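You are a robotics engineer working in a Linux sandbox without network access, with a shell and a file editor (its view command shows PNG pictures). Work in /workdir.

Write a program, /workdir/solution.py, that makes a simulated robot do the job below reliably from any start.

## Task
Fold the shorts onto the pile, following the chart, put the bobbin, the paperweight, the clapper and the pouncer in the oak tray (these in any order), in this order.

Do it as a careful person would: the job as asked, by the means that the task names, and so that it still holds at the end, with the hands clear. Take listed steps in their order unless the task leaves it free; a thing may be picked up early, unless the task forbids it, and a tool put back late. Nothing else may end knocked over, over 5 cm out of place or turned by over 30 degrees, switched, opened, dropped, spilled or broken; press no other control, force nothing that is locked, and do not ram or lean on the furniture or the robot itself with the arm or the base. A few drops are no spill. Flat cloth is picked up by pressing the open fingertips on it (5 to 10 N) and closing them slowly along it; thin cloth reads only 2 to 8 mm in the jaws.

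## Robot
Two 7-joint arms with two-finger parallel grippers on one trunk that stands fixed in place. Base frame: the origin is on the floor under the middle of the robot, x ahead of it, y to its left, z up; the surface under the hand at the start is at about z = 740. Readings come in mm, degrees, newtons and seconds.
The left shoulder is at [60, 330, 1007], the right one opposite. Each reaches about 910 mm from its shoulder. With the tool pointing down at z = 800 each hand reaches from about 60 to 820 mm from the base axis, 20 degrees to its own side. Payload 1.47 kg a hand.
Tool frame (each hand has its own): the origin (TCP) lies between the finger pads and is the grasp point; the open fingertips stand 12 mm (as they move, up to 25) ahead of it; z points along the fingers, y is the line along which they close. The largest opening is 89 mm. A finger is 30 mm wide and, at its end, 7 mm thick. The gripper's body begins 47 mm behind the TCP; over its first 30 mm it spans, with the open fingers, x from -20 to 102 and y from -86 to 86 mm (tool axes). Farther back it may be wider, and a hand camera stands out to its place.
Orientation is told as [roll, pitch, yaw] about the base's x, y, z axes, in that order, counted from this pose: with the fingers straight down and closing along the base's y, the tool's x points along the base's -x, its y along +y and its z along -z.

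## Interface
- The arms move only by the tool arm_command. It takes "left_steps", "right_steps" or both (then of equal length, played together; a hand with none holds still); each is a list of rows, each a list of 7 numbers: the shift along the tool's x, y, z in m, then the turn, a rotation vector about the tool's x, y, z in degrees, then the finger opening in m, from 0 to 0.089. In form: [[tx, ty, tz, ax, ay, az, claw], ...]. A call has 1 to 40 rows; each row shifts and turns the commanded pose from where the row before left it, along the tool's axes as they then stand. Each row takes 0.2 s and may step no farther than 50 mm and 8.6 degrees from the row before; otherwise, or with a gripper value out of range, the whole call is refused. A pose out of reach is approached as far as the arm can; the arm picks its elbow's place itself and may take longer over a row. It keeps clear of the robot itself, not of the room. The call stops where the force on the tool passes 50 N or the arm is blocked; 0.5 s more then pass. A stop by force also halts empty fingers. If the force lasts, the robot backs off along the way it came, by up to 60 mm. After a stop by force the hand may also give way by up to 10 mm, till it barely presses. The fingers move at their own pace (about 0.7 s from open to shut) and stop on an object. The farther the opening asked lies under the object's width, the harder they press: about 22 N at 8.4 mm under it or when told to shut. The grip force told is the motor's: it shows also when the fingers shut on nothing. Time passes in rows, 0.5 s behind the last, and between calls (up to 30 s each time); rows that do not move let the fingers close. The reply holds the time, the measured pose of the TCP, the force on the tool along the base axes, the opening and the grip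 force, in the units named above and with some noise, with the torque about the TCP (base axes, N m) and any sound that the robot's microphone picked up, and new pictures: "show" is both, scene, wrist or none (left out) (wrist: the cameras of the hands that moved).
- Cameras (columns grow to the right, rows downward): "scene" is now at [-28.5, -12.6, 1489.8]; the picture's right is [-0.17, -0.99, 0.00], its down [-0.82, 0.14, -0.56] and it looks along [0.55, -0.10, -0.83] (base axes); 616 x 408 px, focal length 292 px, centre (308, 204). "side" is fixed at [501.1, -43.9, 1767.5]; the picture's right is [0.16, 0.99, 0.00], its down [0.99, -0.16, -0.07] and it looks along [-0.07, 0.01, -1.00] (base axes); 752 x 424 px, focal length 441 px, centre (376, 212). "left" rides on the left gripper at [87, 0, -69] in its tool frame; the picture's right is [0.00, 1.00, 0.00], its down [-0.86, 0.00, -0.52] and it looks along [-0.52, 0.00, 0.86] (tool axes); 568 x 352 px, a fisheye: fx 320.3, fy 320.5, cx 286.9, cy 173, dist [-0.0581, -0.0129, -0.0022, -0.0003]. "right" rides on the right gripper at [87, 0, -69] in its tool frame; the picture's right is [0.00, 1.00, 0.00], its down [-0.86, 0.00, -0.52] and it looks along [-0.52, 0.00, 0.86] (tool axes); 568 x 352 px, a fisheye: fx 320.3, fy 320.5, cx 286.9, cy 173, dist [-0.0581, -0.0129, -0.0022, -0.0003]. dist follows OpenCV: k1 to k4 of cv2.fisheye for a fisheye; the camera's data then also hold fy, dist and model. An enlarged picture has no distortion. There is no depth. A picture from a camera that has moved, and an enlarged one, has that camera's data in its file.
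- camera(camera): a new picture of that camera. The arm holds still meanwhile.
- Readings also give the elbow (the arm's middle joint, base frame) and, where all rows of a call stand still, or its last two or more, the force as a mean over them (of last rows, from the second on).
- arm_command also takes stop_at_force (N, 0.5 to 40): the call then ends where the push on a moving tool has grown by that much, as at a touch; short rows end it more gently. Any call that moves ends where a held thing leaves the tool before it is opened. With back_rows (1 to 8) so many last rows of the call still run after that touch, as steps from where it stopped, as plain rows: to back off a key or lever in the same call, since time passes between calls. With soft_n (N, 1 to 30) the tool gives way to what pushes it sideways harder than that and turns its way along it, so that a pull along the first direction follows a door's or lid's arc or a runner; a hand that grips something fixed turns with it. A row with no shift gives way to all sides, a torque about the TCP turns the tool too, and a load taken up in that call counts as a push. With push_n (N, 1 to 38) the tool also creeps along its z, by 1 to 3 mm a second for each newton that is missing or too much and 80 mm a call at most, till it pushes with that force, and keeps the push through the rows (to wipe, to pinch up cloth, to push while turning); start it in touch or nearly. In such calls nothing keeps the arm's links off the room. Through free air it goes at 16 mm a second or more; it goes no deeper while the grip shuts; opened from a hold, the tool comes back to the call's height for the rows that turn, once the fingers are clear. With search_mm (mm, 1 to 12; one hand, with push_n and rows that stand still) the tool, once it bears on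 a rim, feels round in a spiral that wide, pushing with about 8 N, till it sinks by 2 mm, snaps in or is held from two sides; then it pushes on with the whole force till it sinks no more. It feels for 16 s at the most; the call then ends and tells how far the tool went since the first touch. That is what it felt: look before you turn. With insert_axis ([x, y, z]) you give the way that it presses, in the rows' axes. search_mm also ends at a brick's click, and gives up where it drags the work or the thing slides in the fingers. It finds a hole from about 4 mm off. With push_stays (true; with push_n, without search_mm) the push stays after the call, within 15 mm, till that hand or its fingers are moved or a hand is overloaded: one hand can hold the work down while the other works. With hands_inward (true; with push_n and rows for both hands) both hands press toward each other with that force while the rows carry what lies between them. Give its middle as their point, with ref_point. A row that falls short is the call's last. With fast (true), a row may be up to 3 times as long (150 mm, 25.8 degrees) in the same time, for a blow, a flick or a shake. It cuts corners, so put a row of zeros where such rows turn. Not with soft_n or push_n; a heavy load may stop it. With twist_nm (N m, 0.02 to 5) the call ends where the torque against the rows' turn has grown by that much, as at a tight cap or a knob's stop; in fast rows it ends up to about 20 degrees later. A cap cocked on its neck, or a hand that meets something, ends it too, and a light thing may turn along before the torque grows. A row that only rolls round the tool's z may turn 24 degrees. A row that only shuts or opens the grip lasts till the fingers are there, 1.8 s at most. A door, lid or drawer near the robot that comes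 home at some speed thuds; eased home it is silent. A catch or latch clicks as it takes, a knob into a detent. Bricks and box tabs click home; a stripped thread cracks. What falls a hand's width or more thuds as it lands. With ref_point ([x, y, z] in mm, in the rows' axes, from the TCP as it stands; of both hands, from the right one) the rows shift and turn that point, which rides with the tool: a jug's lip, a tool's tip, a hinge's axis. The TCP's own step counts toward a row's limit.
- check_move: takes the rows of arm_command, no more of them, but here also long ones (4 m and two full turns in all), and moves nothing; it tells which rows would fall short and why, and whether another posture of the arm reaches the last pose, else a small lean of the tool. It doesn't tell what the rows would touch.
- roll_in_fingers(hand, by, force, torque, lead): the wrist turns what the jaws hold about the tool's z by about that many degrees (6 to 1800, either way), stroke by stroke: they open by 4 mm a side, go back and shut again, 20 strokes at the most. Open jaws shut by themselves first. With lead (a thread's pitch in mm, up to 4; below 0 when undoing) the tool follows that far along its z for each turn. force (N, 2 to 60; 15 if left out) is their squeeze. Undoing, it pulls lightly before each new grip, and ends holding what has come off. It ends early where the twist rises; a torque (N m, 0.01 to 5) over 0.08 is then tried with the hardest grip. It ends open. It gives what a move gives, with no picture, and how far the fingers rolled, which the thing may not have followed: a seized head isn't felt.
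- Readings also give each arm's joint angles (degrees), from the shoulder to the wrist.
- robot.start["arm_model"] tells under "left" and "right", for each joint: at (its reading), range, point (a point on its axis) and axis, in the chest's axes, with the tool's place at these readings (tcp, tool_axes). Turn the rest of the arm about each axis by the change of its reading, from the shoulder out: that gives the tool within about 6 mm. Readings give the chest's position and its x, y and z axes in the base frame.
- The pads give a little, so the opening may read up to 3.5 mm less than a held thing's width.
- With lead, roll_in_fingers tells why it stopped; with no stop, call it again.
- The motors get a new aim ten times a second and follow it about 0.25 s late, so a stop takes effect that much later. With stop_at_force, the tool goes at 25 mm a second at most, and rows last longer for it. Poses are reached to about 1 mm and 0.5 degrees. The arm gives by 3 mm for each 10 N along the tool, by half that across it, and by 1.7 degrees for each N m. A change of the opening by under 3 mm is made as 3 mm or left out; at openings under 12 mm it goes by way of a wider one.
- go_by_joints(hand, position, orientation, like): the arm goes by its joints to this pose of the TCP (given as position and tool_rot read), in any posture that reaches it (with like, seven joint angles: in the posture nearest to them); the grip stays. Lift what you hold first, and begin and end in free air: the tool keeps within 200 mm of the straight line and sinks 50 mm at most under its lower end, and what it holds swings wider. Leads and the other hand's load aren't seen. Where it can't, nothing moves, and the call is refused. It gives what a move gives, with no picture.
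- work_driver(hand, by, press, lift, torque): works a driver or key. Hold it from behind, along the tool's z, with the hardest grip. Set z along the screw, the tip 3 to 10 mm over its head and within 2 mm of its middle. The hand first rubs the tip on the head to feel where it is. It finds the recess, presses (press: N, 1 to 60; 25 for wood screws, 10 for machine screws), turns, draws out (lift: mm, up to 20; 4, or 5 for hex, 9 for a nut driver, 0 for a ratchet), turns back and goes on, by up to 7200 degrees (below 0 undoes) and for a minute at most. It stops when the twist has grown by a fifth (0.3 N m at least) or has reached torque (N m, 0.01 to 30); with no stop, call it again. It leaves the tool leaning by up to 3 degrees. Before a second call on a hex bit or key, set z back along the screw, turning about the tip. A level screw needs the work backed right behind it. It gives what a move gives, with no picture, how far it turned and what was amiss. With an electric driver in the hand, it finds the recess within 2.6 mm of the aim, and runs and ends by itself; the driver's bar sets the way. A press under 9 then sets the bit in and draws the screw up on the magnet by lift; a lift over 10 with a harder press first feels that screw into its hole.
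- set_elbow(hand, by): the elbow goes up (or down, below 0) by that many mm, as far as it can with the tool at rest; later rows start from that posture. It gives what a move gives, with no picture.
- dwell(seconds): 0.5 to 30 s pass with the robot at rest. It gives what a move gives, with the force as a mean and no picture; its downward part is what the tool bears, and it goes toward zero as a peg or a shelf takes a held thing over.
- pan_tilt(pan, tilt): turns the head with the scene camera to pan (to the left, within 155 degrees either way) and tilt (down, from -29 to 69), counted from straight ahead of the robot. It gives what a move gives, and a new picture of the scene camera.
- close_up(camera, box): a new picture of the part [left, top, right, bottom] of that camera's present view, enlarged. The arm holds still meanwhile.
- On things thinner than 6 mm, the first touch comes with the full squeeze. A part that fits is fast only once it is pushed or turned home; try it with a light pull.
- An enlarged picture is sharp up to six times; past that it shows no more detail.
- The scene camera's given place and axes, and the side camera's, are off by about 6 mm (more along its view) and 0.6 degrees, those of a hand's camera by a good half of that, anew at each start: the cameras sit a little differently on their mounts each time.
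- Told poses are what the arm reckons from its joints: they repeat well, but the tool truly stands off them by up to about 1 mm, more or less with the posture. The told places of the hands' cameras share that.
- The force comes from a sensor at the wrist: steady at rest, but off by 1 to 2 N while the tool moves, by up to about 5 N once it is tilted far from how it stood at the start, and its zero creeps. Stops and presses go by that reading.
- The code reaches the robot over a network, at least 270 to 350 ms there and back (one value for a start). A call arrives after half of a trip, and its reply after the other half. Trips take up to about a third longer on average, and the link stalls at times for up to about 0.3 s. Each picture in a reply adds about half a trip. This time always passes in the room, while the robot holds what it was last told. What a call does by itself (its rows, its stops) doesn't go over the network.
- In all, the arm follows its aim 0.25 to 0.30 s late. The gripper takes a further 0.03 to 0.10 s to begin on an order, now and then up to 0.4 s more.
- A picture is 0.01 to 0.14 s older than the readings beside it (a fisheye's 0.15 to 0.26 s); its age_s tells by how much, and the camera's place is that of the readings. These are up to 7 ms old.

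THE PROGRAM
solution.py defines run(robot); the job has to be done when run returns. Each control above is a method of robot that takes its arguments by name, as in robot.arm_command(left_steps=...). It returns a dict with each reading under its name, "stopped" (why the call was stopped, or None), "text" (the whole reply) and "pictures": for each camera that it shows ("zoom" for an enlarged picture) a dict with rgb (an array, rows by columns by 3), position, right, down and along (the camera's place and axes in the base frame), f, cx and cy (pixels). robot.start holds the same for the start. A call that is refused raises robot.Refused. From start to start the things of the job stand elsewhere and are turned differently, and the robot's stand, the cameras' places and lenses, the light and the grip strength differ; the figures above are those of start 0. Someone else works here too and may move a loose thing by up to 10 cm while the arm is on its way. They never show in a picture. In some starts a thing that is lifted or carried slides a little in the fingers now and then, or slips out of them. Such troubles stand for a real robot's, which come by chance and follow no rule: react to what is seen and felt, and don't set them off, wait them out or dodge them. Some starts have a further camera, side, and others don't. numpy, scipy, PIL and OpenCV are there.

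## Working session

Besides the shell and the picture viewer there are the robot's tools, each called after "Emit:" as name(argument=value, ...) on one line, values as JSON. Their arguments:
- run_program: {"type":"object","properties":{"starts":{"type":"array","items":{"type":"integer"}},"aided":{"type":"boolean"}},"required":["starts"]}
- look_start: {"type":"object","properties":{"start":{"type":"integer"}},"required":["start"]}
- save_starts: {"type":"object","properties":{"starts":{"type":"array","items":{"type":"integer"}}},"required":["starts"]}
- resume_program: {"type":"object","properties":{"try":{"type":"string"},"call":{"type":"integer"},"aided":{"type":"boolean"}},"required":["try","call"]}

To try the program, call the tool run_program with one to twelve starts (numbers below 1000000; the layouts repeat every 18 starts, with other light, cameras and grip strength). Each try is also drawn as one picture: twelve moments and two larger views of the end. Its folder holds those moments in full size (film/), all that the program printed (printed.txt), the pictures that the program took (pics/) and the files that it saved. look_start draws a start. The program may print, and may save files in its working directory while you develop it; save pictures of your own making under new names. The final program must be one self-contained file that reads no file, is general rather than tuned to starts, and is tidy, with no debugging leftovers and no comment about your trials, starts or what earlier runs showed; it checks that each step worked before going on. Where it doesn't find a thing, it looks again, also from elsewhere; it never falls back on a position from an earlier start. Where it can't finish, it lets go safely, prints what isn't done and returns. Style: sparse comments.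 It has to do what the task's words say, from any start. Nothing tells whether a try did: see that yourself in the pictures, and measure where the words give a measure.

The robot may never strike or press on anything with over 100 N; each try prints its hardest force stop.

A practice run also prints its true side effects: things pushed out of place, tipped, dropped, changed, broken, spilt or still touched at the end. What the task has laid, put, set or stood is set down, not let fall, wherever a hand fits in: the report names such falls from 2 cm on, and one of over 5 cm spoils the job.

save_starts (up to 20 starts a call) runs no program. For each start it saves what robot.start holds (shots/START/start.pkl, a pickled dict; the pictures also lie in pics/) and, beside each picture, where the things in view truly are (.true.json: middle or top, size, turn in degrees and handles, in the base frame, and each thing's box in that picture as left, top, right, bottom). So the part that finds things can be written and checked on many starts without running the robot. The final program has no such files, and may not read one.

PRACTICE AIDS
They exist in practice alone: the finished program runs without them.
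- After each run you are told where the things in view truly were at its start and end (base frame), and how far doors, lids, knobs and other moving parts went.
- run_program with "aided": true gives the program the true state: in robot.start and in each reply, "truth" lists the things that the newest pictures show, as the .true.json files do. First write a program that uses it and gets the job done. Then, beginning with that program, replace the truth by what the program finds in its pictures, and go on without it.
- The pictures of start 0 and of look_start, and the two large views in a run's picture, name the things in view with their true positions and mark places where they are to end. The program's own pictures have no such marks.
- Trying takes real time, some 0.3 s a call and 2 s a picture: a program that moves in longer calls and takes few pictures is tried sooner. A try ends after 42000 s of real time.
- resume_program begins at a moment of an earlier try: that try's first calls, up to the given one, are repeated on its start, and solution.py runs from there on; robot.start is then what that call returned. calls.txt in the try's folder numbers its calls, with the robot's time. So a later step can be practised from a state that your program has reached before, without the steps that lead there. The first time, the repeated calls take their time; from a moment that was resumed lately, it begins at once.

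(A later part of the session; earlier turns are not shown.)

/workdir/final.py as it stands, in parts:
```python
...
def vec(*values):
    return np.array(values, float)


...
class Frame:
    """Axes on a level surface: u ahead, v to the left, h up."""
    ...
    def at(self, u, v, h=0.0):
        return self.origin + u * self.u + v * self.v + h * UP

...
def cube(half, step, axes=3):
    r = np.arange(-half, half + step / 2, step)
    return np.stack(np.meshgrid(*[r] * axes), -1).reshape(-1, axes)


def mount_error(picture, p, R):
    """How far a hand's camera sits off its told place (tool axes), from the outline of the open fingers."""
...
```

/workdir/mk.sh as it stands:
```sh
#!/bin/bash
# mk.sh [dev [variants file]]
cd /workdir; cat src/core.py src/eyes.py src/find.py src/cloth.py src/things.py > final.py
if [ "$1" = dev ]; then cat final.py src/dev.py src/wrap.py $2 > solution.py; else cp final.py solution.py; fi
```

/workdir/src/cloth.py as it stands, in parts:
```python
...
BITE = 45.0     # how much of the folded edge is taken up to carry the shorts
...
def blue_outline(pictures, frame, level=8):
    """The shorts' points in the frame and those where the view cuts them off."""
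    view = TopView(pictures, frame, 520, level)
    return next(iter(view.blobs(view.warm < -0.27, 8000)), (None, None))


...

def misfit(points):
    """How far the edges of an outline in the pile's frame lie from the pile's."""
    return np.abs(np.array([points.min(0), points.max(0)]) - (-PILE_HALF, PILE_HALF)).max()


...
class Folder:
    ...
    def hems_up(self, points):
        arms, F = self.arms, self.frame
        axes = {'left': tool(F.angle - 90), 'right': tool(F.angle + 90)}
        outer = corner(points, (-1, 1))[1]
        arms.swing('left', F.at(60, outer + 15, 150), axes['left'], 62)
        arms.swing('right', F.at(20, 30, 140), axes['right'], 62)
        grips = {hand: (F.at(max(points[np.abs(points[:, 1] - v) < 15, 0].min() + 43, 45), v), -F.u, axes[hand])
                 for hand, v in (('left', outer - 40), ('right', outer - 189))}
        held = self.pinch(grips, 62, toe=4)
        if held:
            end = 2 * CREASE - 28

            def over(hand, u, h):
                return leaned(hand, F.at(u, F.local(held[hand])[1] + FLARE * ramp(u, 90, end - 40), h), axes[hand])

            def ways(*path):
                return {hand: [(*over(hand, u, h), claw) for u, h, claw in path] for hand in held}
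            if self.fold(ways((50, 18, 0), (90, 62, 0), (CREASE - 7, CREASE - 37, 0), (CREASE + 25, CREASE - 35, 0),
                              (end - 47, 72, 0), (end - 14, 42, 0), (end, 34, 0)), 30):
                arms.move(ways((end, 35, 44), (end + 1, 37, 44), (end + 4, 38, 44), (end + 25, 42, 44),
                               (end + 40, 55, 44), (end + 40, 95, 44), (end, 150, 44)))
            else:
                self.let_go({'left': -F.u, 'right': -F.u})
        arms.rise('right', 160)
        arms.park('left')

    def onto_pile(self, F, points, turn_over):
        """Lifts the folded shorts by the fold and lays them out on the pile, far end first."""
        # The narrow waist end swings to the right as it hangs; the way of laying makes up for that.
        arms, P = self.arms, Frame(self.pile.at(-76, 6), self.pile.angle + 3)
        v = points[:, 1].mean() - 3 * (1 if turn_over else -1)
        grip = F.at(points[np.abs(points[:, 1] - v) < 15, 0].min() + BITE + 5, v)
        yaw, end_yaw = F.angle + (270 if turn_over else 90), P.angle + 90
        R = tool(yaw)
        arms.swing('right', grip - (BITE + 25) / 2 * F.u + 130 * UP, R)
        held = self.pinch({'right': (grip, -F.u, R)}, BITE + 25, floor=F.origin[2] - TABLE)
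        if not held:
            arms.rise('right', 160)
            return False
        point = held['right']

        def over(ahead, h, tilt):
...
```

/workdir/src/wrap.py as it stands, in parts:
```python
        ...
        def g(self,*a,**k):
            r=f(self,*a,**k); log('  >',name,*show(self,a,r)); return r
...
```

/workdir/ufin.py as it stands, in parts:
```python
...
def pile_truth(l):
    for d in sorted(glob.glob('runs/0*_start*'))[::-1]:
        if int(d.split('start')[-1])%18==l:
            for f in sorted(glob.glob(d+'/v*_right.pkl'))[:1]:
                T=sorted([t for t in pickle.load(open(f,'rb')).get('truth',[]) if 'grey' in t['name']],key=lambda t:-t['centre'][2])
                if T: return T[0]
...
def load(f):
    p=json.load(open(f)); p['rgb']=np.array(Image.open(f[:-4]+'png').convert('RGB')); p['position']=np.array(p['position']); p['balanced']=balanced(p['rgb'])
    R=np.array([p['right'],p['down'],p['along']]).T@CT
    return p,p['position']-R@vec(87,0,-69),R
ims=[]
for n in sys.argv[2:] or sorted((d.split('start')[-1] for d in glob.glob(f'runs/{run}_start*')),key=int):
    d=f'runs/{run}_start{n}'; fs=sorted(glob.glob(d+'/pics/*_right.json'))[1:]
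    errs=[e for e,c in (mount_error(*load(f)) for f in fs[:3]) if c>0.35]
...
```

View /workdir/view/s.png

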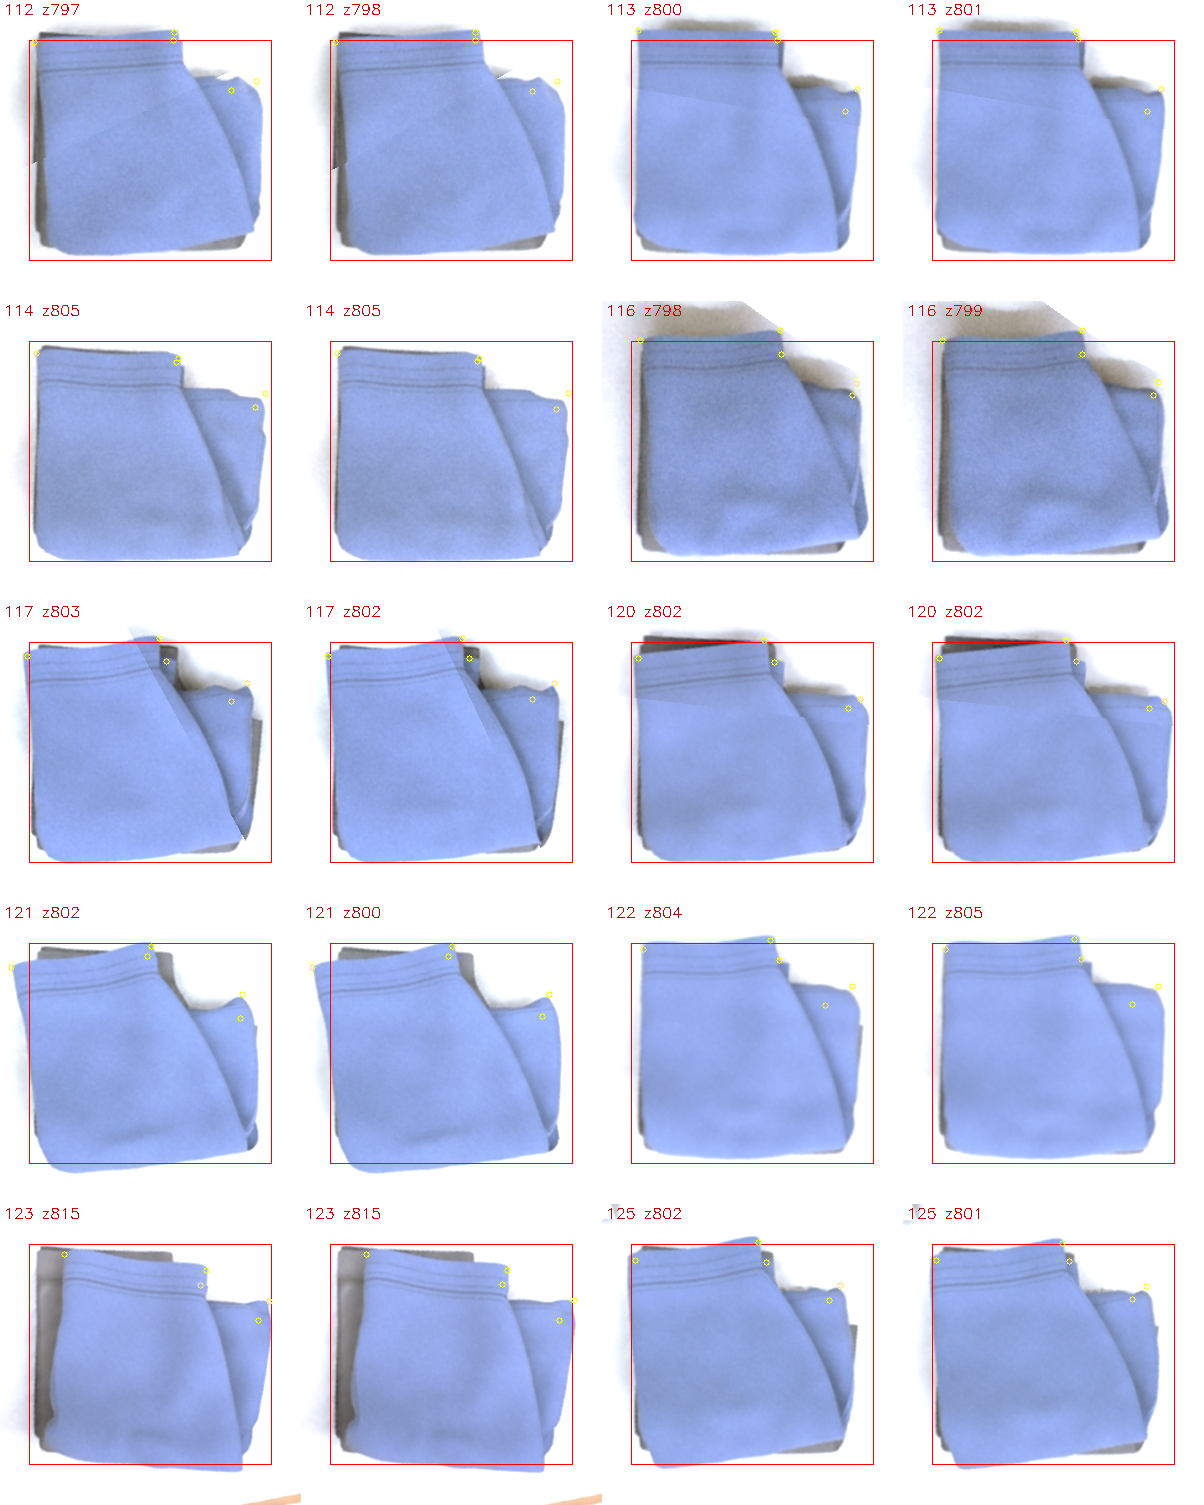

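```bash
cd /workdir && cat > skew.py <<'E'
import sys
sys.argv=['x','028']
exec(open('ufin.py').read().split('ims=[]')[0])
np.set_printoptions(precision=1,suppress=True,linewidth=200)
def edge(pts,ax,sign,lo,hi):
    o=1-ax; xs=np.arange(lo,hi,5.); ys=[sign*(sign*pts[np.abs(pts[:,o]-x)<2,ax]).max() for x in xs]
    k,b=np.polyfit(xs,ys,1); return np.degrees(np.arctan(k))*(1 if ax==1 else -1), k*(lo+hi)/2+b
rows=[]
for run in ('023','024','025','026','028','029'):
  for d in sorted(glob.glob(f'runs/{run}_start*')):
    n=int(d.split('start')[-1])
    if (run,n) in (('024',65),('025',69),('026',72),('026',74),('026',77)): continue
    fs=sorted(glob.glob(d+'/pics/*_right.json'))[1:]
    errs=[e for e,c in (mount_error(*load(f)) for f in fs[:3]) if c>0.35]
    groups=[]; last=-9
    for f in fs:
        k=int(os.path.basename(f)[:3]); p,_,R=load(f); p['position']+=R@np.median(errs,0)
        if k-last>3: groups.append([])
        groups[-1].append(p); last=k
    T=pile_truth(n%18); U=Frame(vec(*T['centre'][:2],740),T['yaw']+90)
    far=lambda p:np.linalg.norm(p['position'][:2]-U.origin[:2])>220
    gi=max(i for i,g in enumerate(groups) if far(g[0])); g=[p for p in groups[gi] if far(p)]
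    F=Frame(vec(500,-150,740),0); a=blue_outline(g,F,15)[0]; a=a-a.mean(0)
    e=blue_outline(groups[gi+1],U,38)[0]
    na,nu=edge(a,0,-1,-80,60); ca,cv=edge(a,1,-1,-50,60); 
    nb,nbu=edge(e,0,-1,-50,90); lb,lbv=edge(e,1,1,-60,80); wb,wbu=edge(e,0,1,5,90)
    r=[na,ca,cv,np.ptp(a[:,1]),np.ptp(a[:,0]),nb,lb,wb,lbv,nbu,wbu]; rows.append([int(run),n%18]+r)
    print(run,n,f'L{n%18}',np.array(r))
R=np.array(rows); np.save('skew.npy',R)
print('cols: near0 centre0 cv w l | near left waist leftv nearu waistu')
for run in (23,24,25,28,29): print(run,R[R[:,0]==run,2:].mean(0),R[R[:,0]==run,7:].std(0))
np.set_printoptions(precision=2); print(np.corrcoef(R[R[:,0]>23,2:].T)[:5,5:])
E
python3 skew.py
```

```text
023 26 L8 [  -0.2   -1.3 -103.3  222.   190.     2.4   -3.3   -2.6  112.2 -109.   110.5]
023 30 L12 [   2.4   -1.2 -109.5  231.   195.     0.1    1.5   -0.3  120.4 -109.6  104.6]
023 31 L13 [   1.    -1.1 -106.9  239.   191.     0.3   -5.7   -5.3  116.7 -104.6  116.5]
023 32 L14 [  -0.5   -1.7 -109.9  232.   182.    -1.5   -6.9   -3.1  120.  -106.5  106.2]
023 34 L16 [   0.2   -4.1 -111.   243.   187.     2.3   -0.8    3.1  129.1 -115.1   96.1]
023 35 L17 [   0.    -3.7 -108.3  238.   182.     5.8    1.1    9.6  117.9 -110.   102.5]
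023 40 L4 [   0.2   -1.4 -107.5  226.   182.     4.4   -0.4    3.8  118.3 -111.5   89.5]
023 54 L0 [   0.3   -2.3 -108.1  238.   189.     0.8   -2.7   -4.1  107.3 -116.2   98.8]
023 55 L1 [   0.4   -1.7 -109.9  234.   186.     4.5    0.2    1.1  119.9 -111.3   97.3]
023 56 L2 [   0.4   -1.2 -108.5  225.   185.     3.1   -0.3    1.8  112.  -116.2   88.7]
023 57 L3 [  -1.    -2.9 -112.5  236.   182.    -3.2   -7.7   -0.8   92.6 -112.1  101.3]
023 59 L5 [  -0.    -3.2 -107.7  232.   185.     1.    -1.7    0.1  119.2 -118.7   90.2]
024 26 L8 [   4.7   -3.4 -113.8  252.   196.     1.    -0.1    3.1  122.6 -105.2  113.1]
024 32 L14 [   2.5   -1.4 -119.5  258.   183.    -3.3   -7.1   -4.3  126.1 -102.7  111. ]
024 40 L4 [  -3.7   -8.6 -112.4  245.   188.     5.9    0.9    5.2  114.1 -105.3  106. ]
024 56 L2 [  -0.4   -4.2 -114.7  249.   183.    -0.4   -0.3    1.   114.8 -103.6  105. ]
024 57 L3 [  -0.9   -6.1 -118.1  259.   181.     2.8    4.    10.6  120.7 -102.1  104.3]
024 61 L7 [  -1.3   -4.9 -110.7  241.   200.     4.4    1.2    4.9  120.6 -112.3  102. ]
024 64 L10 [  -3.    -8.1 -114.   249.   192.     2.2   -0.4    1.8  124.  -102.3  115.1]
025 26 L8 [   0.4   -5.6 -114.1  248.   185.     1.1   -1.5   -1.   116.1 -109.7  106.1]
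025 32 L14 [   0.5   -3.9 -111.9  246.   183.     3.1    3.2    7.   128.2  -97.8  119.9]
025 40 L4 [  -1.4   -6.5 -114.6  256.   185.     0.8    1.8    7.   124.6 -106.7   98.7]
025 52 L16 [  -2.2   -6.1 -111.7  246.   190.     5.1    1.2    8.8  123.1 -103.8  111. ]
025 56 L2 [   0.2   -4.4 -113.7  244.   187.     0.9   -0.5    1.   111.6 -114.    97.1]
025 61 L7 [   1.5   -3.8 -111.2  248.   187.     3.4    2.8   10.5  127.3 -111.8   95.1]
025 65 L11 [   0.6   -4.9 -113.3  251.   190.     1.7    1.5    6.2  122.1 -107.9  109.6]
026 69 L15 [   3.5   -1.6 -116.4  256.   191.     0.5   -0.3    4.2  126.2 -113.4   95.3]
026 87 L15 [  -1.    -6.4 -113.4  252.   187.     1.2   -1.     2.2  123.1 -111.6   92.9]
028 108 L0 [   2.4   -3.4 -113.8  250.   193.    -0.5   -1.6    0.5  115.2 -112.    98.3]
028 109 L1 [   1.2   -5.2 -114.2  255.   185.    -1.7   -3.5   -2.1  120.1 -112.6   99.9]
028 110 L2 [   1.3   -3.2 -111.   241.   186.     2.    -1.1    3.1  115.7 -104.3  109.5]
028 111 L3 [  -1.3   -6.9 -114.1  253.   185.     3.5    3.4    7.4  115.9 -107.5  107.6]
028 112 L4 [  -2.8   -8.9 -114.4  257.   189.     6.2    1.7    7.2  115.3 -103.4  110.1]
028 113 L5 [   0.2   -4.6 -114.7  251.   185.     2.1   -1.5    0.5  113.5 -106.3  107.7]
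028 114 L6 [   4.1   -2.5 -109.6  245.   198.    -1.    -1.4   -1.7  117.8 -102.5  117. ]
028 115 L7 [   1.7   -2.5 -113.6  248.   189.     0.9   -4.3    1.2  122.1 -101.9  114.1]
028 116 L8 [   0.9   -4.5 -109.5  246.   189.     3.     4.     4.6  110.   -96.5  122.6]
028 117 L9 [   2.6   -4.9 -114.6  250.   189.     1.1   -0.4    3.6  127.4 -102.9  111.4]
028 118 L10 [  -3.5   -9.7 -114.7  253.   190.     4.8    4.     6.   113.7 -108.7  105.4]
028 119 L11 [   2.1   -4.5 -111.1  241.   183.    -1.3   -3.7   -5.8  112.9 -109.1   99.6]
029 112 L4 [  -2.8   -9.4 -115.4  254.   190.     3.9    3.4    2.1  107.8 -102.9  114.8]
029 113 L5 [   3.8   -3.7 -115.   254.   194.    -3.    -1.5   -1.8  116.6 -101.7  119.1]
029 114 L6 [   1.7   -7.2 -118.   265.   187.     1.7   -1.9   -3.5  114.7 -108.4  100.3]
029 116 L8 [   1.3   -5.4 -111.8  246.   187.     3.1    1.1    1.   104.7 -103.8  115. ]
029 117 L9 [  -1.1   -6.7 -113.6  250.   188.     5.4    3.3    8.9  121.9 -106.8  109.8]
029 120 L12 [   2.8   -3.9 -113.1  255.   192.     1.7    2.1    6.4  116.2 -107.6  107.2]
029 121 L13 [  -3.   -10.7 -115.2  270.   205.     4.8    8.7   11.4  126.5 -113.3  104.4]
029 122 L14 [  -0.7   -7.2 -116.   251.   185.    -0.1   -0.4    2.6  112.9 -102.5  113.8]
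029 123 L15 [  -0.6   -7.  -116.   256.   187.    -5.6   -6.2   -8.4   93.5 -108.5  102.9]
029 125 L17 [  -0.7   -6.1 -114.   252.   186.     8.5    4.     9.4  122.4 -106.2  109.6]
cols: near0 centre0 cv w l | near left waist leftv nearu waistu
23 [   0.2   -2.2 -108.6  233.   186.3    1.7   -2.2    0.3  115.5 -111.7  100.2] [2.5 3.  3.9 8.6 4.  8.2]
24 [  -0.3   -5.2 -114.7  250.4  189.     1.8   -0.2    3.2  120.4 -104.8  108.1] [2.8 3.1 4.2 4.2 3.3 4.6]
25 [  -0.1   -5.  -112.9  248.4  186.7    2.3    1.2    5.6  121.9 -107.4  105.4] [1.5 1.6 3.8 5.6 5.  8.3]
28 [   0.7   -5.1 -112.9  249.2  188.4    1.6   -0.4    2.   116.6 -105.6  108.6] [2.4 2.8 3.9 4.5 4.4 7. ]
29 [   0.1   -6.7 -114.8  255.3  190.1    2.     1.3    2.8  113.7 -106.2  109.7] [3.9 3.9 6.  9.2 3.4 5.7]
[[-0.57 -0.46 -0.41  0.12  0.04  0.08]
 [-0.49 -0.5  -0.3   0.23  0.08  0.04]
 [ 0.26  0.2   0.16 -0.03  0.09  0.2 ]
 [-0.05  0.18  0.11  0.12 -0.17 -0.18]
 [ 0.13  0.29  0.16  0.15 -0.23  0.11]]
```

```bash
cd /workdir && python3 - <<'E'
def rep(s,a,b):
    assert s.count(a)==1,a
    return s.replace(a,b)
s=open('src/cloth.py').read()
s=rep(s,"Frame(self.pile.at(-76, 6), self.pile.angle + 3)","Frame(self.pile.at(-76, 7), self.pile.angle + 2)")
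s=rep(s,"""        grip = F.at(points[np.abs(points[:, 1] - v) < 15, 0].min() + BITE + 5, v)
        yaw, end_yaw = F.angle + (270 if turn_over else 90), P.angle + 90
""","""        grip = F.at(near_edge(points, v) + BITE + 5, v)
        yaw, end_yaw = F.angle + 0.75 * slant(points) + (270 if turn_over else 90), P.angle + 90
""")
s=rep(s,"max(points[np.abs(points[:, 1] - v) < 15, 0].min() + 43, 45)","max(near_edge(points, v) + 43, 45)")
s=rep(s,'''def misfit(points):''','''def near_edge(points, v):
    gap = np.abs(points[:, 1] - v)
    return points[gap < gap.min() + 15, 0].min()


def slant(points):
    """How far an outline's near edge is turned in its frame."""
    across = points[:, 1].mean() + np.arange(-70, 61, 10)
    slope = np.polyfit(across, [near_edge(points, v) for v in across], 1)[0]
    return -np.clip(np.degrees(np.arctan(slope)), -10, 10)


def misfit(points):''')
open('src/cloth.py','w').write(s)
E
./mk.sh dev src/empty.py && timeout 500 python3 tf.py 4 13 15 2>&1 | tail -5; ./mk.sh; awk 'length>120' solution.py; cmp solution.py final.py; python3 - <<'E'
import sys; sys.path.insert(0,'/workdir')
from final import *
g=cube(100,1,2)
for a in (-4,0,3): print(a, slant(Frame((0,0,0),a).at(g[:,:1],g[:,1:])[:,:2]))
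E
```

```text
4 [ 403. -250.] t 334 calls 156 gap 149 39 y 353 79 J7 152 [] 
13 [ 253. -150.] t 332 calls 155 gap 149 39 y 411 28 J7 157 [] 
15 [ 303. -300.] t 332 calls 155 gap 149 39 y 363 87 J7 167 [] 
-4 -4.0296227251415
0 -9.489083903357342e-15
3 2.9958960991629824
```

Emit:
run_program(starts=[228,229,230,231,232,233,234,235,237,238,242,244])

```text
start 228: the program ran to its end; ended at 323 s after 171 calls; force stops 0; side effects: none; picture: runs/030_start228/film.png
truly, at the start (base frame, mm): blue shorts middle [484.0, -150.0, 743.0], its own corners (two of the hem, then the upper outer ends) [[303.0, 90.0, 748.0], [303.0, -390.0, 748.0], [667.0, -298.0, 748.0], [666.0, -5.0, 752.0]], the middle of its top edge [667.0, -150.0, 742.0], 100% lying open; bobbin middle [428.0, 168.0, 760.0], turned 57.0 degrees; hem tray top [564.0, 184.0, 744.0], turned -85.0 degrees; paperweight middle [383.0, 360.0, 758.0], turned 8.0 degrees; clapper middle [322.0, 243.0, 756.0], turned -81.0 degrees; pouncer middle [571.0, 337.0, 753.0], turned 71.0 degrees; oak tray middle [564.0, 184.0, 752.0], turned -85.0 degrees
truly, at the end (base frame, mm): blue shorts middle [566.0, -540.0, 781.0], its own corners (two of the hem, then the upper outer ends) [[581.0, -646.0, 782.0], [594.0, -670.0, 764.0], [650.0, -602.0, 772.0], [673.0, -603.0, 788.0]], the middle of its top edge [700.0, -471.0, 776.0], 31% lying open; bobbin middle [522.0, 237.0, 764.0], turned 84.0 degrees; hem tray top [564.0, 187.0, 744.0], turned -85.0 degrees; paperweight middle [565.0, 194.0, 762.0], turned 8.0 degrees; clapper middle [570.0, 137.0, 760.0], turned 5.0 degrees; pouncer middle [602.0, 245.0, 757.0], turned 95.0 degrees; oak tray middle [564.0, 187.0, 752.0],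 turned -85.0 degrees; folded grey shorts middle [568.0, -551.0, 763.0], turned -105.0 degrees; folded grey shorts middle [570.0, -535.0, 747.0], turned -107.0 degrees

start 229: the program ran to its end; ended at 334 s after 171 calls; force stops 0; side effects: none; picture: runs/030_start229/film.png
truly, at the start (base frame, mm): blue shorts middle [434.0, -150.0, 743.0], its own corners (two of the hem, then the upper outer ends) [[253.0, 90.0, 748.0], [253.0, -390.0, 748.0], [617.0, -298.0, 748.0], [616.0, -5.0, 752.0]], the middle of its top edge [617.0, -150.0, 742.0], 100% lying open; bobbin middle [333.0, 326.0, 760.0], turned 126.0 degrees; hem tray top [509.0, 187.0, 744.0], turned -107.0 degrees; paperweight middle [256.0, 205.0, 758.0], turned 108.0 degrees; clapper middle [367.0, 164.0, 756.0], turned 81.0 degrees; pouncer middle [541.0, 386.0, 753.0], turned 0.0 degrees; oak tray middle [509.0, 187.0, 752.0], turned -107.0 degrees; folding chart middle [767.0, -269.0, 873.0], turned -91.0 degrees
truly, at the end (base frame, mm): blue shorts middle [449.0, -547.0, 780.0], its own corners (two of the hem, then the upper outer ends) [[480.0, -646.0, 781.0], [514.0, -674.0, 768.0], [555.0, -596.0, 776.0], [568.0, -582.0, 792.0]], the middle of its top edge [570.0, -457.0, 776.0], 33% lying open; bobbin middle [489.0, 249.0, 764.0], turned 109.0 degrees; hem tray top [509.0, 188.0, 744.0], turned -107.0 degrees; paperweight middle [513.0, 193.0, 762.0], turned 124.0 degrees; clapper middle [496.0, 138.0, 760.0], turned 163.0 degrees; pouncer middle [567.0, 226.0, 757.0], turned -107.0 degrees; oak tray middle [509.0, 188.0, 752.0], turned -107.0 degrees; folded grey shorts middle [456.0, -561.0, 763.0], turned -86.0 degrees; folded grey shorts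 middle [453.0, -561.0, 747.0], turned -88.0 degrees; folding chart middle [767.0, -269.0, 873.0], turned -91.0 degrees

start 230: the program ran to its end; ended at 313 s after 171 calls; force stops 0; side effects: none; picture: runs/030_start230/film.png
truly, at the start (base frame, mm): blue shorts middle [534.0, -250.0, 743.0], its own corners (two of the hem, then the upper outer ends) [[353.0, -10.0, 748.0], [353.0, -490.0, 748.0], [717.0, -398.0, 748.0], [716.0, -105.0, 752.0]], the middle of its top edge [717.0, -250.0, 742.0], 100% lying open; bobbin middle [480.0, 61.0, 760.0], turned -96.0 degrees; hem tray top [725.0, 102.0, 744.0], turned -107.0 degrees; paperweight middle [358.0, 253.0, 758.0], turned 132.0 degrees; clapper middle [459.0, 148.0, 756.0], turned -2.0 degrees; pouncer middle [582.0, 20.0, 753.0], turned -110.0 degrees; oak tray middle [725.0, 102.0, 752.0], turned -107.0 degrees
truly, at the end (base frame, mm): blue shorts middle [606.0, -645.0, 782.0], its own corners (two of the hem, then the upper outer ends) [[674.0, -729.0, 772.0], [694.0, -734.0, 763.0], [710.0, -673.0, 772.0], [725.0, -660.0, 788.0]], the middle of its top edge [701.0, -537.0, 773.0], 31% lying open; bobbin middle [703.0, 165.0, 764.0], turned -52.0 degrees; hem tray top [726.0, 103.0, 744.0], turned -106.0 degrees; paperweight middle [729.0, 111.0, 762.0], turned 131.0 degrees; clapper middle [711.0, 53.0, 760.0], turned -19.0 degrees; pouncer middle [779.0, 144.0, 757.0], turned -107.0 degrees; oak tray middle [726.0, 103.0, 752.0], turned -106.0 degrees

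start 231: the program ran to its end; ended at 315 s after 159 calls; force stops 0; side effects: none; picture: runs/030_start231/film.png
truly, at the start (base frame, mm): blue shorts middle [484.0, -300.0, 743.0], its own corners (two of the hem, then the upper outer ends) [[303.0, -60.0, 748.0], [303.0, -540.0, 748.0], [667.0, -448.0, 748.0], [666.0, -155.0, 752.0]], the middle of its top edge [667.0, -300.0, 742.0], 100% lying open; bobbin middle [400.0, 245.0, 760.0], turned 10.0 degrees; hem tray top [581.0, 76.0, 744.0], turned -92.0 degrees; paperweight middle [421.0, 136.0, 758.0], turned 8.0 degrees; clapper middle [344.0, 58.0, 756.0], turned 87.0 degrees; pouncer middle [410.0, -30.0, 753.0], turned -77.0 degrees; oak tray middle [581.0, 76.0, 752.0], turned -92.0 degrees; folding chart middle [801.0, -224.0, 873.0], turned -85.0 degrees
truly, at the end (base frame, mm): blue shorts middle [442.0, -710.0, 782.0], its own corners (two of the hem, then the upper outer ends) [[482.0, -823.0, 773.0], [501.0, -831.0, 782.0], [521.0, -765.0, 772.0], [542.0, -767.0, 787.0]], the middle of its top edge [565.0, -634.0, 777.0], 29% lying open; bobbin middle [544.0, 131.0, 764.0], turned 21.0 degrees; hem tray top [581.0, 76.0, 744.0], turned -92.0 degrees; paperweight middle [583.0, 82.0, 762.0], turned 33.0 degrees; clapper middle [580.0, 24.0, 760.0], turned 176.0 degrees; pouncer middle [624.0, 130.0, 757.0], turned -96.0 degrees; oak tray middle [581.0, 76.0, 752.0], turned -92.0 degrees; folding chart middle [801.0, -224.0, 873.0], turned -85.0 degrees

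start 232: the program ran to its end; ended at 323 s after 161 calls; force stops 0; side effects: none; picture: runs/030_start232/film.png
truly, at the start (base frame, mm): blue shorts middle [484.0, -250.0, 743.0], its own corners (two of the hem, then the upper outer ends) [[303.0, -10.0, 748.0], [303.0, -490.0, 748.0], [667.0, -398.0, 748.0], [666.0, -105.0, 752.0]], the middle of its top edge [667.0, -250.0, 742.0], 100% lying open; bobbin middle [352.0, 71.0, 760.0], turned 107.0 degrees; hem tray top [682.0, 92.0, 744.0], turned -114.0 degrees; paperweight middle [392.0, 139.0, 758.0], turned 82.0 degrees; clapper middle [410.0, 277.0, 756.0], turned 69.0 degrees; pouncer middle [498.0, 3.0, 753.0], turned 96.0 degrees; oak tray middle [682.0, 92.0, 752.0], turned -114.0 degrees
truly, at the end (base frame, mm): blue shorts middle [523.0, -621.0, 782.0], its own corners (two of the hem, then the upper outer ends) [[585.0, -716.0, 772.0], [605.0, -714.0, 770.0], [609.0, -663.0, 775.0], [631.0, -654.0, 793.0]], the middle of its top edge [627.0, -531.0, 772.0], 29% lying open; bobbin middle [672.0, 164.0, 764.0], turned 124.0 degrees; hem tray top [684.0, 98.0, 744.0], turned -114.0 degrees; paperweight middle [689.0, 105.0, 762.0], turned 130.0 degrees; clapper middle [663.0, 53.0, 760.0], turned -25.0 degrees; pouncer middle [741.0, 138.0, 757.0], turned 65.0 degrees; oak tray middle [684.0, 98.0, 752.0], turned -114.0 degrees; folded grey shorts middle [535.0, -631.0, 763.0], turned -88.0 degrees; folded grey shorts middle [531.0, -632.0, 747.0], turned -91.0 degrees; folding chart middle [836.0, -327.0, 873.0], turned -97.0 degrees

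start 233: the program ran to its end; ended at 351 s after 190 calls; force stops 0; side effects: none; picture: runs/030_start233/film.png
truly, at the start (base frame, mm): blue shorts middle [584.0, -250.0, 743.0], its own corners (two of the hem, then the upper outer ends) [[403.0, -10.0, 748.0], [403.0, -490.0, 748.0], [767.0, -397.0, 748.0], [766.0, -105.0, 752.0]], the middle of its top edge [767.0, -250.0, 742.0], 100% lying open; bobbin middle [580.0, 242.0, 760.0], turned -87.0 degrees; hem tray top [799.0, 97.0, 744.0], turned -89.0 degrees; paperweight middle [536.0, 143.0, 758.0], turned -105.0 degrees; clapper middle [420.0, 171.0, 756.0], turned -97.0 degrees; pouncer middle [505.0, 46.0, 753.0], turned 131.0 degrees
truly, at the end (base frame, mm): blue shorts middle [703.0, -628.0, 783.0], its own corners (two of the hem, then the upper outer ends) [[762.0, -694.0, 772.0], [784.0, -736.0, 757.0], [800.0, -657.0, 772.0], [818.0, -652.0, 785.0]], the middle of its top edge [801.0, -520.0, 777.0], 30% lying open; bobbin middle [759.0, 151.0, 764.0], turned -76.0 degrees; hem tray top [799.0, 98.0, 744.0], turned -89.0 degrees; paperweight middle [799.0, 106.0, 762.0], turned -75.0 degrees; clapper middle [800.0, 47.0, 760.0], turned 0.0 degrees; pouncer middle [844.0, 154.0, 757.0], turned -90.0 degrees

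start 234: the program ran to its end; ended at 316 s after 170 calls; force stops 0; side effects: none; picture: runs/030_start234/film.png
truly, at the start (base frame, mm): blue shorts middle [484.0, -200.0, 743.0], its own corners (two of the hem, then the upper outer ends) [[303.0, 40.0, 748.0], [303.0, -440.0, 748.0], [667.0, -348.0, 748.0], [666.0, -55.0, 752.0]], the middle of its top edge [667.0, -200.0, 742.0], 100% lying open; bobbin middle [323.0, 106.0, 760.0], turned 94.0 degrees; hem tray top [582.0, 119.0, 744.0], turned -99.0 degrees; paperweight middle [443.0, 154.0, 758.0], turned 97.0 degrees; clapper middle [441.0, 274.0, 756.0], turned -105.0 degrees; pouncer middle [415.0, 81.0, 753.0], turned -82.0 degrees; oak tray middle [582.0, 119.0, 752.0], turned -99.0 degrees; folding chart middle [827.0, -135.0, 873.0], turned -99.0 degrees
truly, at the end (base frame, mm): blue shorts middle [495.0, -584.0, 781.0], its own corners (two of the hem, then the upper outer ends) [[501.0, -684.0, 774.0], [539.0, -719.0, 776.0], [597.0, -642.0, 771.0], [607.0, -636.0, 788.0]], the middle of its top edge [628.0, -504.0, 776.0], 33% lying open; bobbin middle [553.0, 181.0, 764.0], turned 125.0 degrees; hem tray top [582.0, 123.0, 744.0], turned -98.0 degrees; paperweight middle [584.0, 127.0, 762.0], turned 107.0 degrees; clapper middle [573.0, 70.0, 760.0], turned 172.0 degrees; pouncer middle [632.0, 171.0, 757.0], turned -98.0 degrees; oak tray middle [582.0, 123.0, 752.0], turned -98.0 degrees; folded grey shorts middle [496.0, -600.0, 763.0], turned -100.0 degrees; folded grey shorts middle [496.0, -588.0, 747.0], turned -102.0 degrees

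start 235: the program ran to its end; ended at 344 s after 187 calls; force stops 0; side effects: none; picture: runs/030_start235/film.png
truly, at the start (base frame, mm): blue shorts middle [434.0, -250.0, 743.0], its own corners (two of the hem, then the upper outer ends) [[253.0, -10.0, 748.0], [253.0, -490.0, 748.0], [617.0, -398.0, 748.0], [616.0, -105.0, 752.0]], the middle of its top edge [617.0, -250.0, 742.0], 100% lying open; bobbin middle [446.0, 242.0, 760.0], turned -55.0 degrees; hem tray top [539.0, 93.0, 744.0], turned -95.0 degrees; paperweight middle [258.0, 30.0, 758.0], turned -90.0 degrees; clapper middle [298.0, 309.0, 756.0], turned 156.0 degrees; pouncer middle [391.0, 156.0, 753.0], turned -107.0 degrees; oak tray middle [539.0, 93.0, 752.0], turned -95.0 degrees
truly, at the end (base frame, mm): blue shorts middle [464.0, -646.0, 781.0], its own corners (two of the hem, then the upper outer ends) [[550.0, -734.0, 769.0], [569.0, -745.0, 766.0], [564.0, -651.0, 772.0], [583.0, -645.0, 785.0]], the middle of its top edge [537.0, -514.0, 779.0], 32% lying open; bobbin middle [504.0, 148.0, 764.0], turned -47.0 degrees; hem tray top [539.0, 93.0, 744.0], turned -95.0 degrees; paperweight middle [540.0, 98.0, 762.0], turned -35.0 degrees; clapper middle [538.0, 40.0, 760.0], turned 173.0 degrees; pouncer middle [581.0, 144.0, 757.0], turned -98.0 degrees; oak tray middle [539.0, 93.0, 752.0], turned -95.0 degrees; folding chart middle [767.0, -268.0, 873.0], turned -78.0 degrees; folded grey shorts middle [471.0, -653.0, 763.0], turned -73.0 degrees; folded grey shorts middle [464.0, -645.0, 747.0], turned -76.0 degrees

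start 237: the program ran to its end; ended at 308 s after 165 calls; force stops 0; side effects: none; picture: runs/030_start237/film.png
truly, at the start (base frame, mm): blue shorts middle [434.0, -250.0, 743.0], its own corners (two of the hem, then the upper outer ends) [[253.0, -10.0, 748.0], [253.0, -490.0, 748.0], [617.0, -398.0, 748.0], [616.0, -105.0, 752.0]], the middle of its top edge [617.0, -250.0, 742.0], 100% lying open; bobbin middle [378.0, 143.0, 760.0], turned 88.0 degrees; hem tray top [540.0, 141.0, 744.0], turned -84.0 degrees; paperweight middle [282.0, 30.0, 758.0], turned 72.0 degrees; clapper middle [318.0, 250.0, 756.0], turned 100.0 degrees; pouncer middle [386.0, 30.0, 753.0], turned -114.0 degrees; oak tray middle [540.0, 141.0, 752.0], turned -84.0 degrees; folding chart middle [747.0, -139.0, 873.0], turned -89.0 degrees
truly, at the end (base frame, mm): blue shorts middle [415.0, -650.0, 781.0], its own corners (two of the hem, then the upper outer ends) [[463.0, -751.0, 772.0], [476.0, -771.0, 766.0], [514.0, -692.0, 772.0], [519.0, -704.0, 784.0]], the middle of its top edge [536.0, -562.0, 785.0], 31% lying open; bobbin middle [496.0, 194.0, 764.0], turned 125.0 degrees; hem tray top [539.0, 145.0, 744.0], turned -83.0 degrees; paperweight middle [542.0, 154.0, 762.0], turned 129.0 degrees; clapper middle [548.0, 95.0, 760.0], turned -170.0 degrees; pouncer middle [572.0, 208.0, 757.0], turned -86.0 degrees; oak tray middle [539.0, 145.0, 752.0], turned -83.0 degrees; folding chart middle [747.0, -139.0, 873.0], turned -89.0 degrees; folded grey shorts middle [415.0, -662.0, 763.0], turned -99.0 degrees; folded grey shorts middle [413.0, -652.0, 747.0], turned -101.0 degrees

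start 238: the program ran to its end; ended at 302 s after 158 calls; force stops 0; side effects: none; picture: runs/030_start238/film.png
truly, at the start (base frame, mm): blue shorts middle [584.0, -250.0, 743.0], its own corners (two of the hem, then the upper outer ends) [[403.0, -10.0, 748.0], [403.0, -490.0, 748.0], [767.0, -397.0, 748.0], [766.0, -105.0, 752.0]], the middle of its top edge [767.0, -250.0, 742.0], 100% lying open; bobbin middle [463.0, 47.0, 760.0], turned -86.0 degrees; hem tray top [742.0, 126.0, 744.0], turned -79.0 degrees; paperweight middle [511.0, 117.0, 758.0], turned 116.0 degrees; clapper middle [550.0, 228.0, 756.0], turned -106.0 degrees; pouncer middle [555.0, 22.0, 753.0], turned -65.0 degrees
truly, at the end (base frame, mm): blue shorts middle [708.0, -649.0, 783.0], its own corners (two of the hem, then the upper outer ends) [[724.0, -739.0, 775.0], [736.0, -776.0, 772.0], [766.0, -736.0, 772.0], [794.0, -732.0, 782.0]], the middle of its top edge [849.0, -624.0, 775.0], 30% lying open; bobbin middle [694.0, 170.0, 764.0], turned -39.0 degrees; hem tray top [742.0, 127.0, 744.0], turned -78.0 degrees; paperweight middle [742.0, 133.0, 762.0], turned 153.0 degrees; clapper middle [752.0, 76.0, 760.0], turned -169.0 degrees; pouncer middle [772.0, 188.0, 757.0], turned -78.0 degrees; oak tray middle [742.0, 127.0, 752.0], turned -78.0 degrees

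start 242: the program ran to its end; ended at 307 s after 159 calls; force stops 0; side effects: none; picture: runs/030_start242/film.png
truly, at the start (base frame, mm): blue shorts middle [534.0, -250.0, 743.0], its own corners (two of the hem, then the upper outer ends) [[353.0, -10.0, 748.0], [353.0, -490.0, 748.0], [717.0, -398.0, 748.0], [716.0, -105.0, 752.0]], the middle of its top edge [717.0, -250.0, 742.0], 100% lying open; bobbin middle [368.0, 228.0, 760.0], turned -150.0 degrees; hem tray top [629.0, 81.0, 744.0], turned -102.0 degrees; paperweight middle [459.0, 57.0, 758.0], turned -20.0 degrees; clapper middle [413.0, 149.0, 756.0], turned 168.0 degrees; pouncer middle [473.0, 280.0, 753.0], turned 14.0 degrees; oak tray middle [629.0, 81.0, 752.0], turned -102.0 degrees; folding chart middle [878.0, -229.0, 873.0], turned -94.0 degrees
truly, at the end (base frame, mm): blue shorts middle [561.0, -610.0, 782.0], its own corners (two of the hem, then the upper outer ends) [[619.0, -702.0, 773.0], [632.0, -738.0, 767.0], [660.0, -646.0, 772.0], [682.0, -635.0, 788.0]], the middle of its top edge [668.0, -505.0, 774.0], 32% lying open; bobbin middle [600.0, 140.0, 764.0], turned -143.0 degrees; hem tray top [629.0, 82.0, 744.0], turned -102.0 degrees; paperweight middle [627.0, 89.0, 762.0], turned 3.0 degrees; clapper middle [624.0, 29.0, 760.0], turned 168.0 degrees; pouncer middle [679.0, 126.0, 757.0], turned 78.0 degrees; oak tray middle [629.0, 82.0, 752.0], turned -102.0 degrees; folded grey shorts middle [569.0, -623.0, 763.0], turned -88.0 degrees; folded grey shorts middle [565.0, -623.0, 747.0], turned -91.0 degrees

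start 244: the program ran to its end; ended at 312 s after 165 calls; force stops 0; side effects: none; picture: runs/030_start244/film.png
truly, at the start (base frame, mm): blue shorts middle [434.0, -250.0, 743.0], its own corners (two of the hem, then the upper outer ends) [[253.0, -10.0, 748.0], [253.0, -490.0, 748.0], [617.0, -398.0, 748.0], [616.0, -105.0, 752.0]], the middle of its top edge [617.0, -250.0, 742.0], 100% lying open; bobbin middle [292.0, 184.0, 760.0], turned -69.0 degrees; hem tray top [528.0, 114.0, 744.0], turned -84.0 degrees; paperweight middle [375.0, 146.0, 758.0], turned 171.0 degrees; clapper middle [282.0, 78.0, 756.0], turned 121.0 degrees; pouncer middle [390.0, 65.0, 753.0], turned -93.0 degrees; oak tray middle [528.0, 114.0, 752.0], turned -84.0 degrees; folding chart middle [731.0, -186.0, 873.0], turned -89.0 degrees
truly, at the end (base frame, mm): blue shorts middle [380.0, -670.0, 781.0], its own corners (two of the hem, then the upper outer ends) [[437.0, -779.0, 772.0], [452.0, -791.0, 776.0], [466.0, -722.0, 772.0], [479.0, -731.0, 787.0]], the middle of its top edge [495.0, -591.0, 779.0], 30% lying open; bobbin middle [483.0, 161.0, 764.0], turned -29.0 degrees; hem tray top [528.0, 115.0, 744.0], turned -84.0 degrees; paperweight middle [527.0, 121.0, 762.0], turned -152.0 degrees; clapper middle [539.0, 64.0, 760.0], turned -173.0 degrees; pouncer middle [558.0, 175.0, 757.0], turned -89.0 degrees; oak tray middle [528.0, 115.0, 752.0], turned -84.0 degrees; folding chart middle [731.0, -186.0, 873.0], turned -89.0 degrees; folded grey shorts middle [400.0, -672.0, 763.0], turned -87.0 degrees; folded grey shorts middle [396.0, -674.0, 747.0], turned -90.0 degrees
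```

```bash
cd /workdir; cp final.py final_030.py; for d in runs/030_*; do echo -n "$(cat $d/printed.txt)"; done; python3 ufin.py 030 | cut -c1-95
```

```text
228 edges [4. 5.] [ 5. -7.] size [221. 230.] [  2. -12.] box [221. 230.] 0.0 [568.0, -551.0, 76
229 edges [1. 5.] [14.  4.] size [233. 241.] [14. -1.] box [222. 235.] -5.6 [456.0, -561.0, 763
230 edges [ 5. 11.] [ 4. -4.] size [219. 227.] [  0. -15.] box [219. 227.] 0.0 [614.0, -658.0, 
231 edges [-2. 11.] [-8. -9.] size [214. 222.] [ -5. -20.] box [213. 221.] 1.1 [457.0, -725.0, 
232 edges [ 2. 12.] [-3. -4.] size [215. 226.] [ -4. -16.] box [213. 226.] -1.1 [535.0, -631.0,
233 edges [ 4. 13.] [ 6. -2.] size [222. 227.] [  3. -15.] box [221. 225.] 4.0 [705.0, -643.0, 
234 edges [1. 6.] [5. 1.] size [224. 237.] [ 5. -5.] box [224. 237.] 0.4 [497.0, -600.0, 763.0]
235 edges [5. 1.] [ 4. -8.] size [219. 233.] [ 0. -9.] box [219. 233.] 0.3 [472.0, -652.0, 763.
237 edges [8. 9.] [ 6. -3.] size [218. 230.] [ -1. -12.] box [218. 228.] 1.5 [415.0, -662.0, 76
238 edges [-1. 20.] [ 0. -2.] size [221. 220.] [  2. -22.] box [220. 219.] 1.7 [706.0, -669.0, 
242 edges [2. 2.] [ 9. -3.] size [227. 237.] [ 8. -5.] box [227. 237.] 0.4 [569.0, -623.0, 763.
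244 edges [-15.  -2.] [ -5. -10.] size [230. 234.] [11. -8.] box [216. 214.] -10.7 [400.0, -672
```

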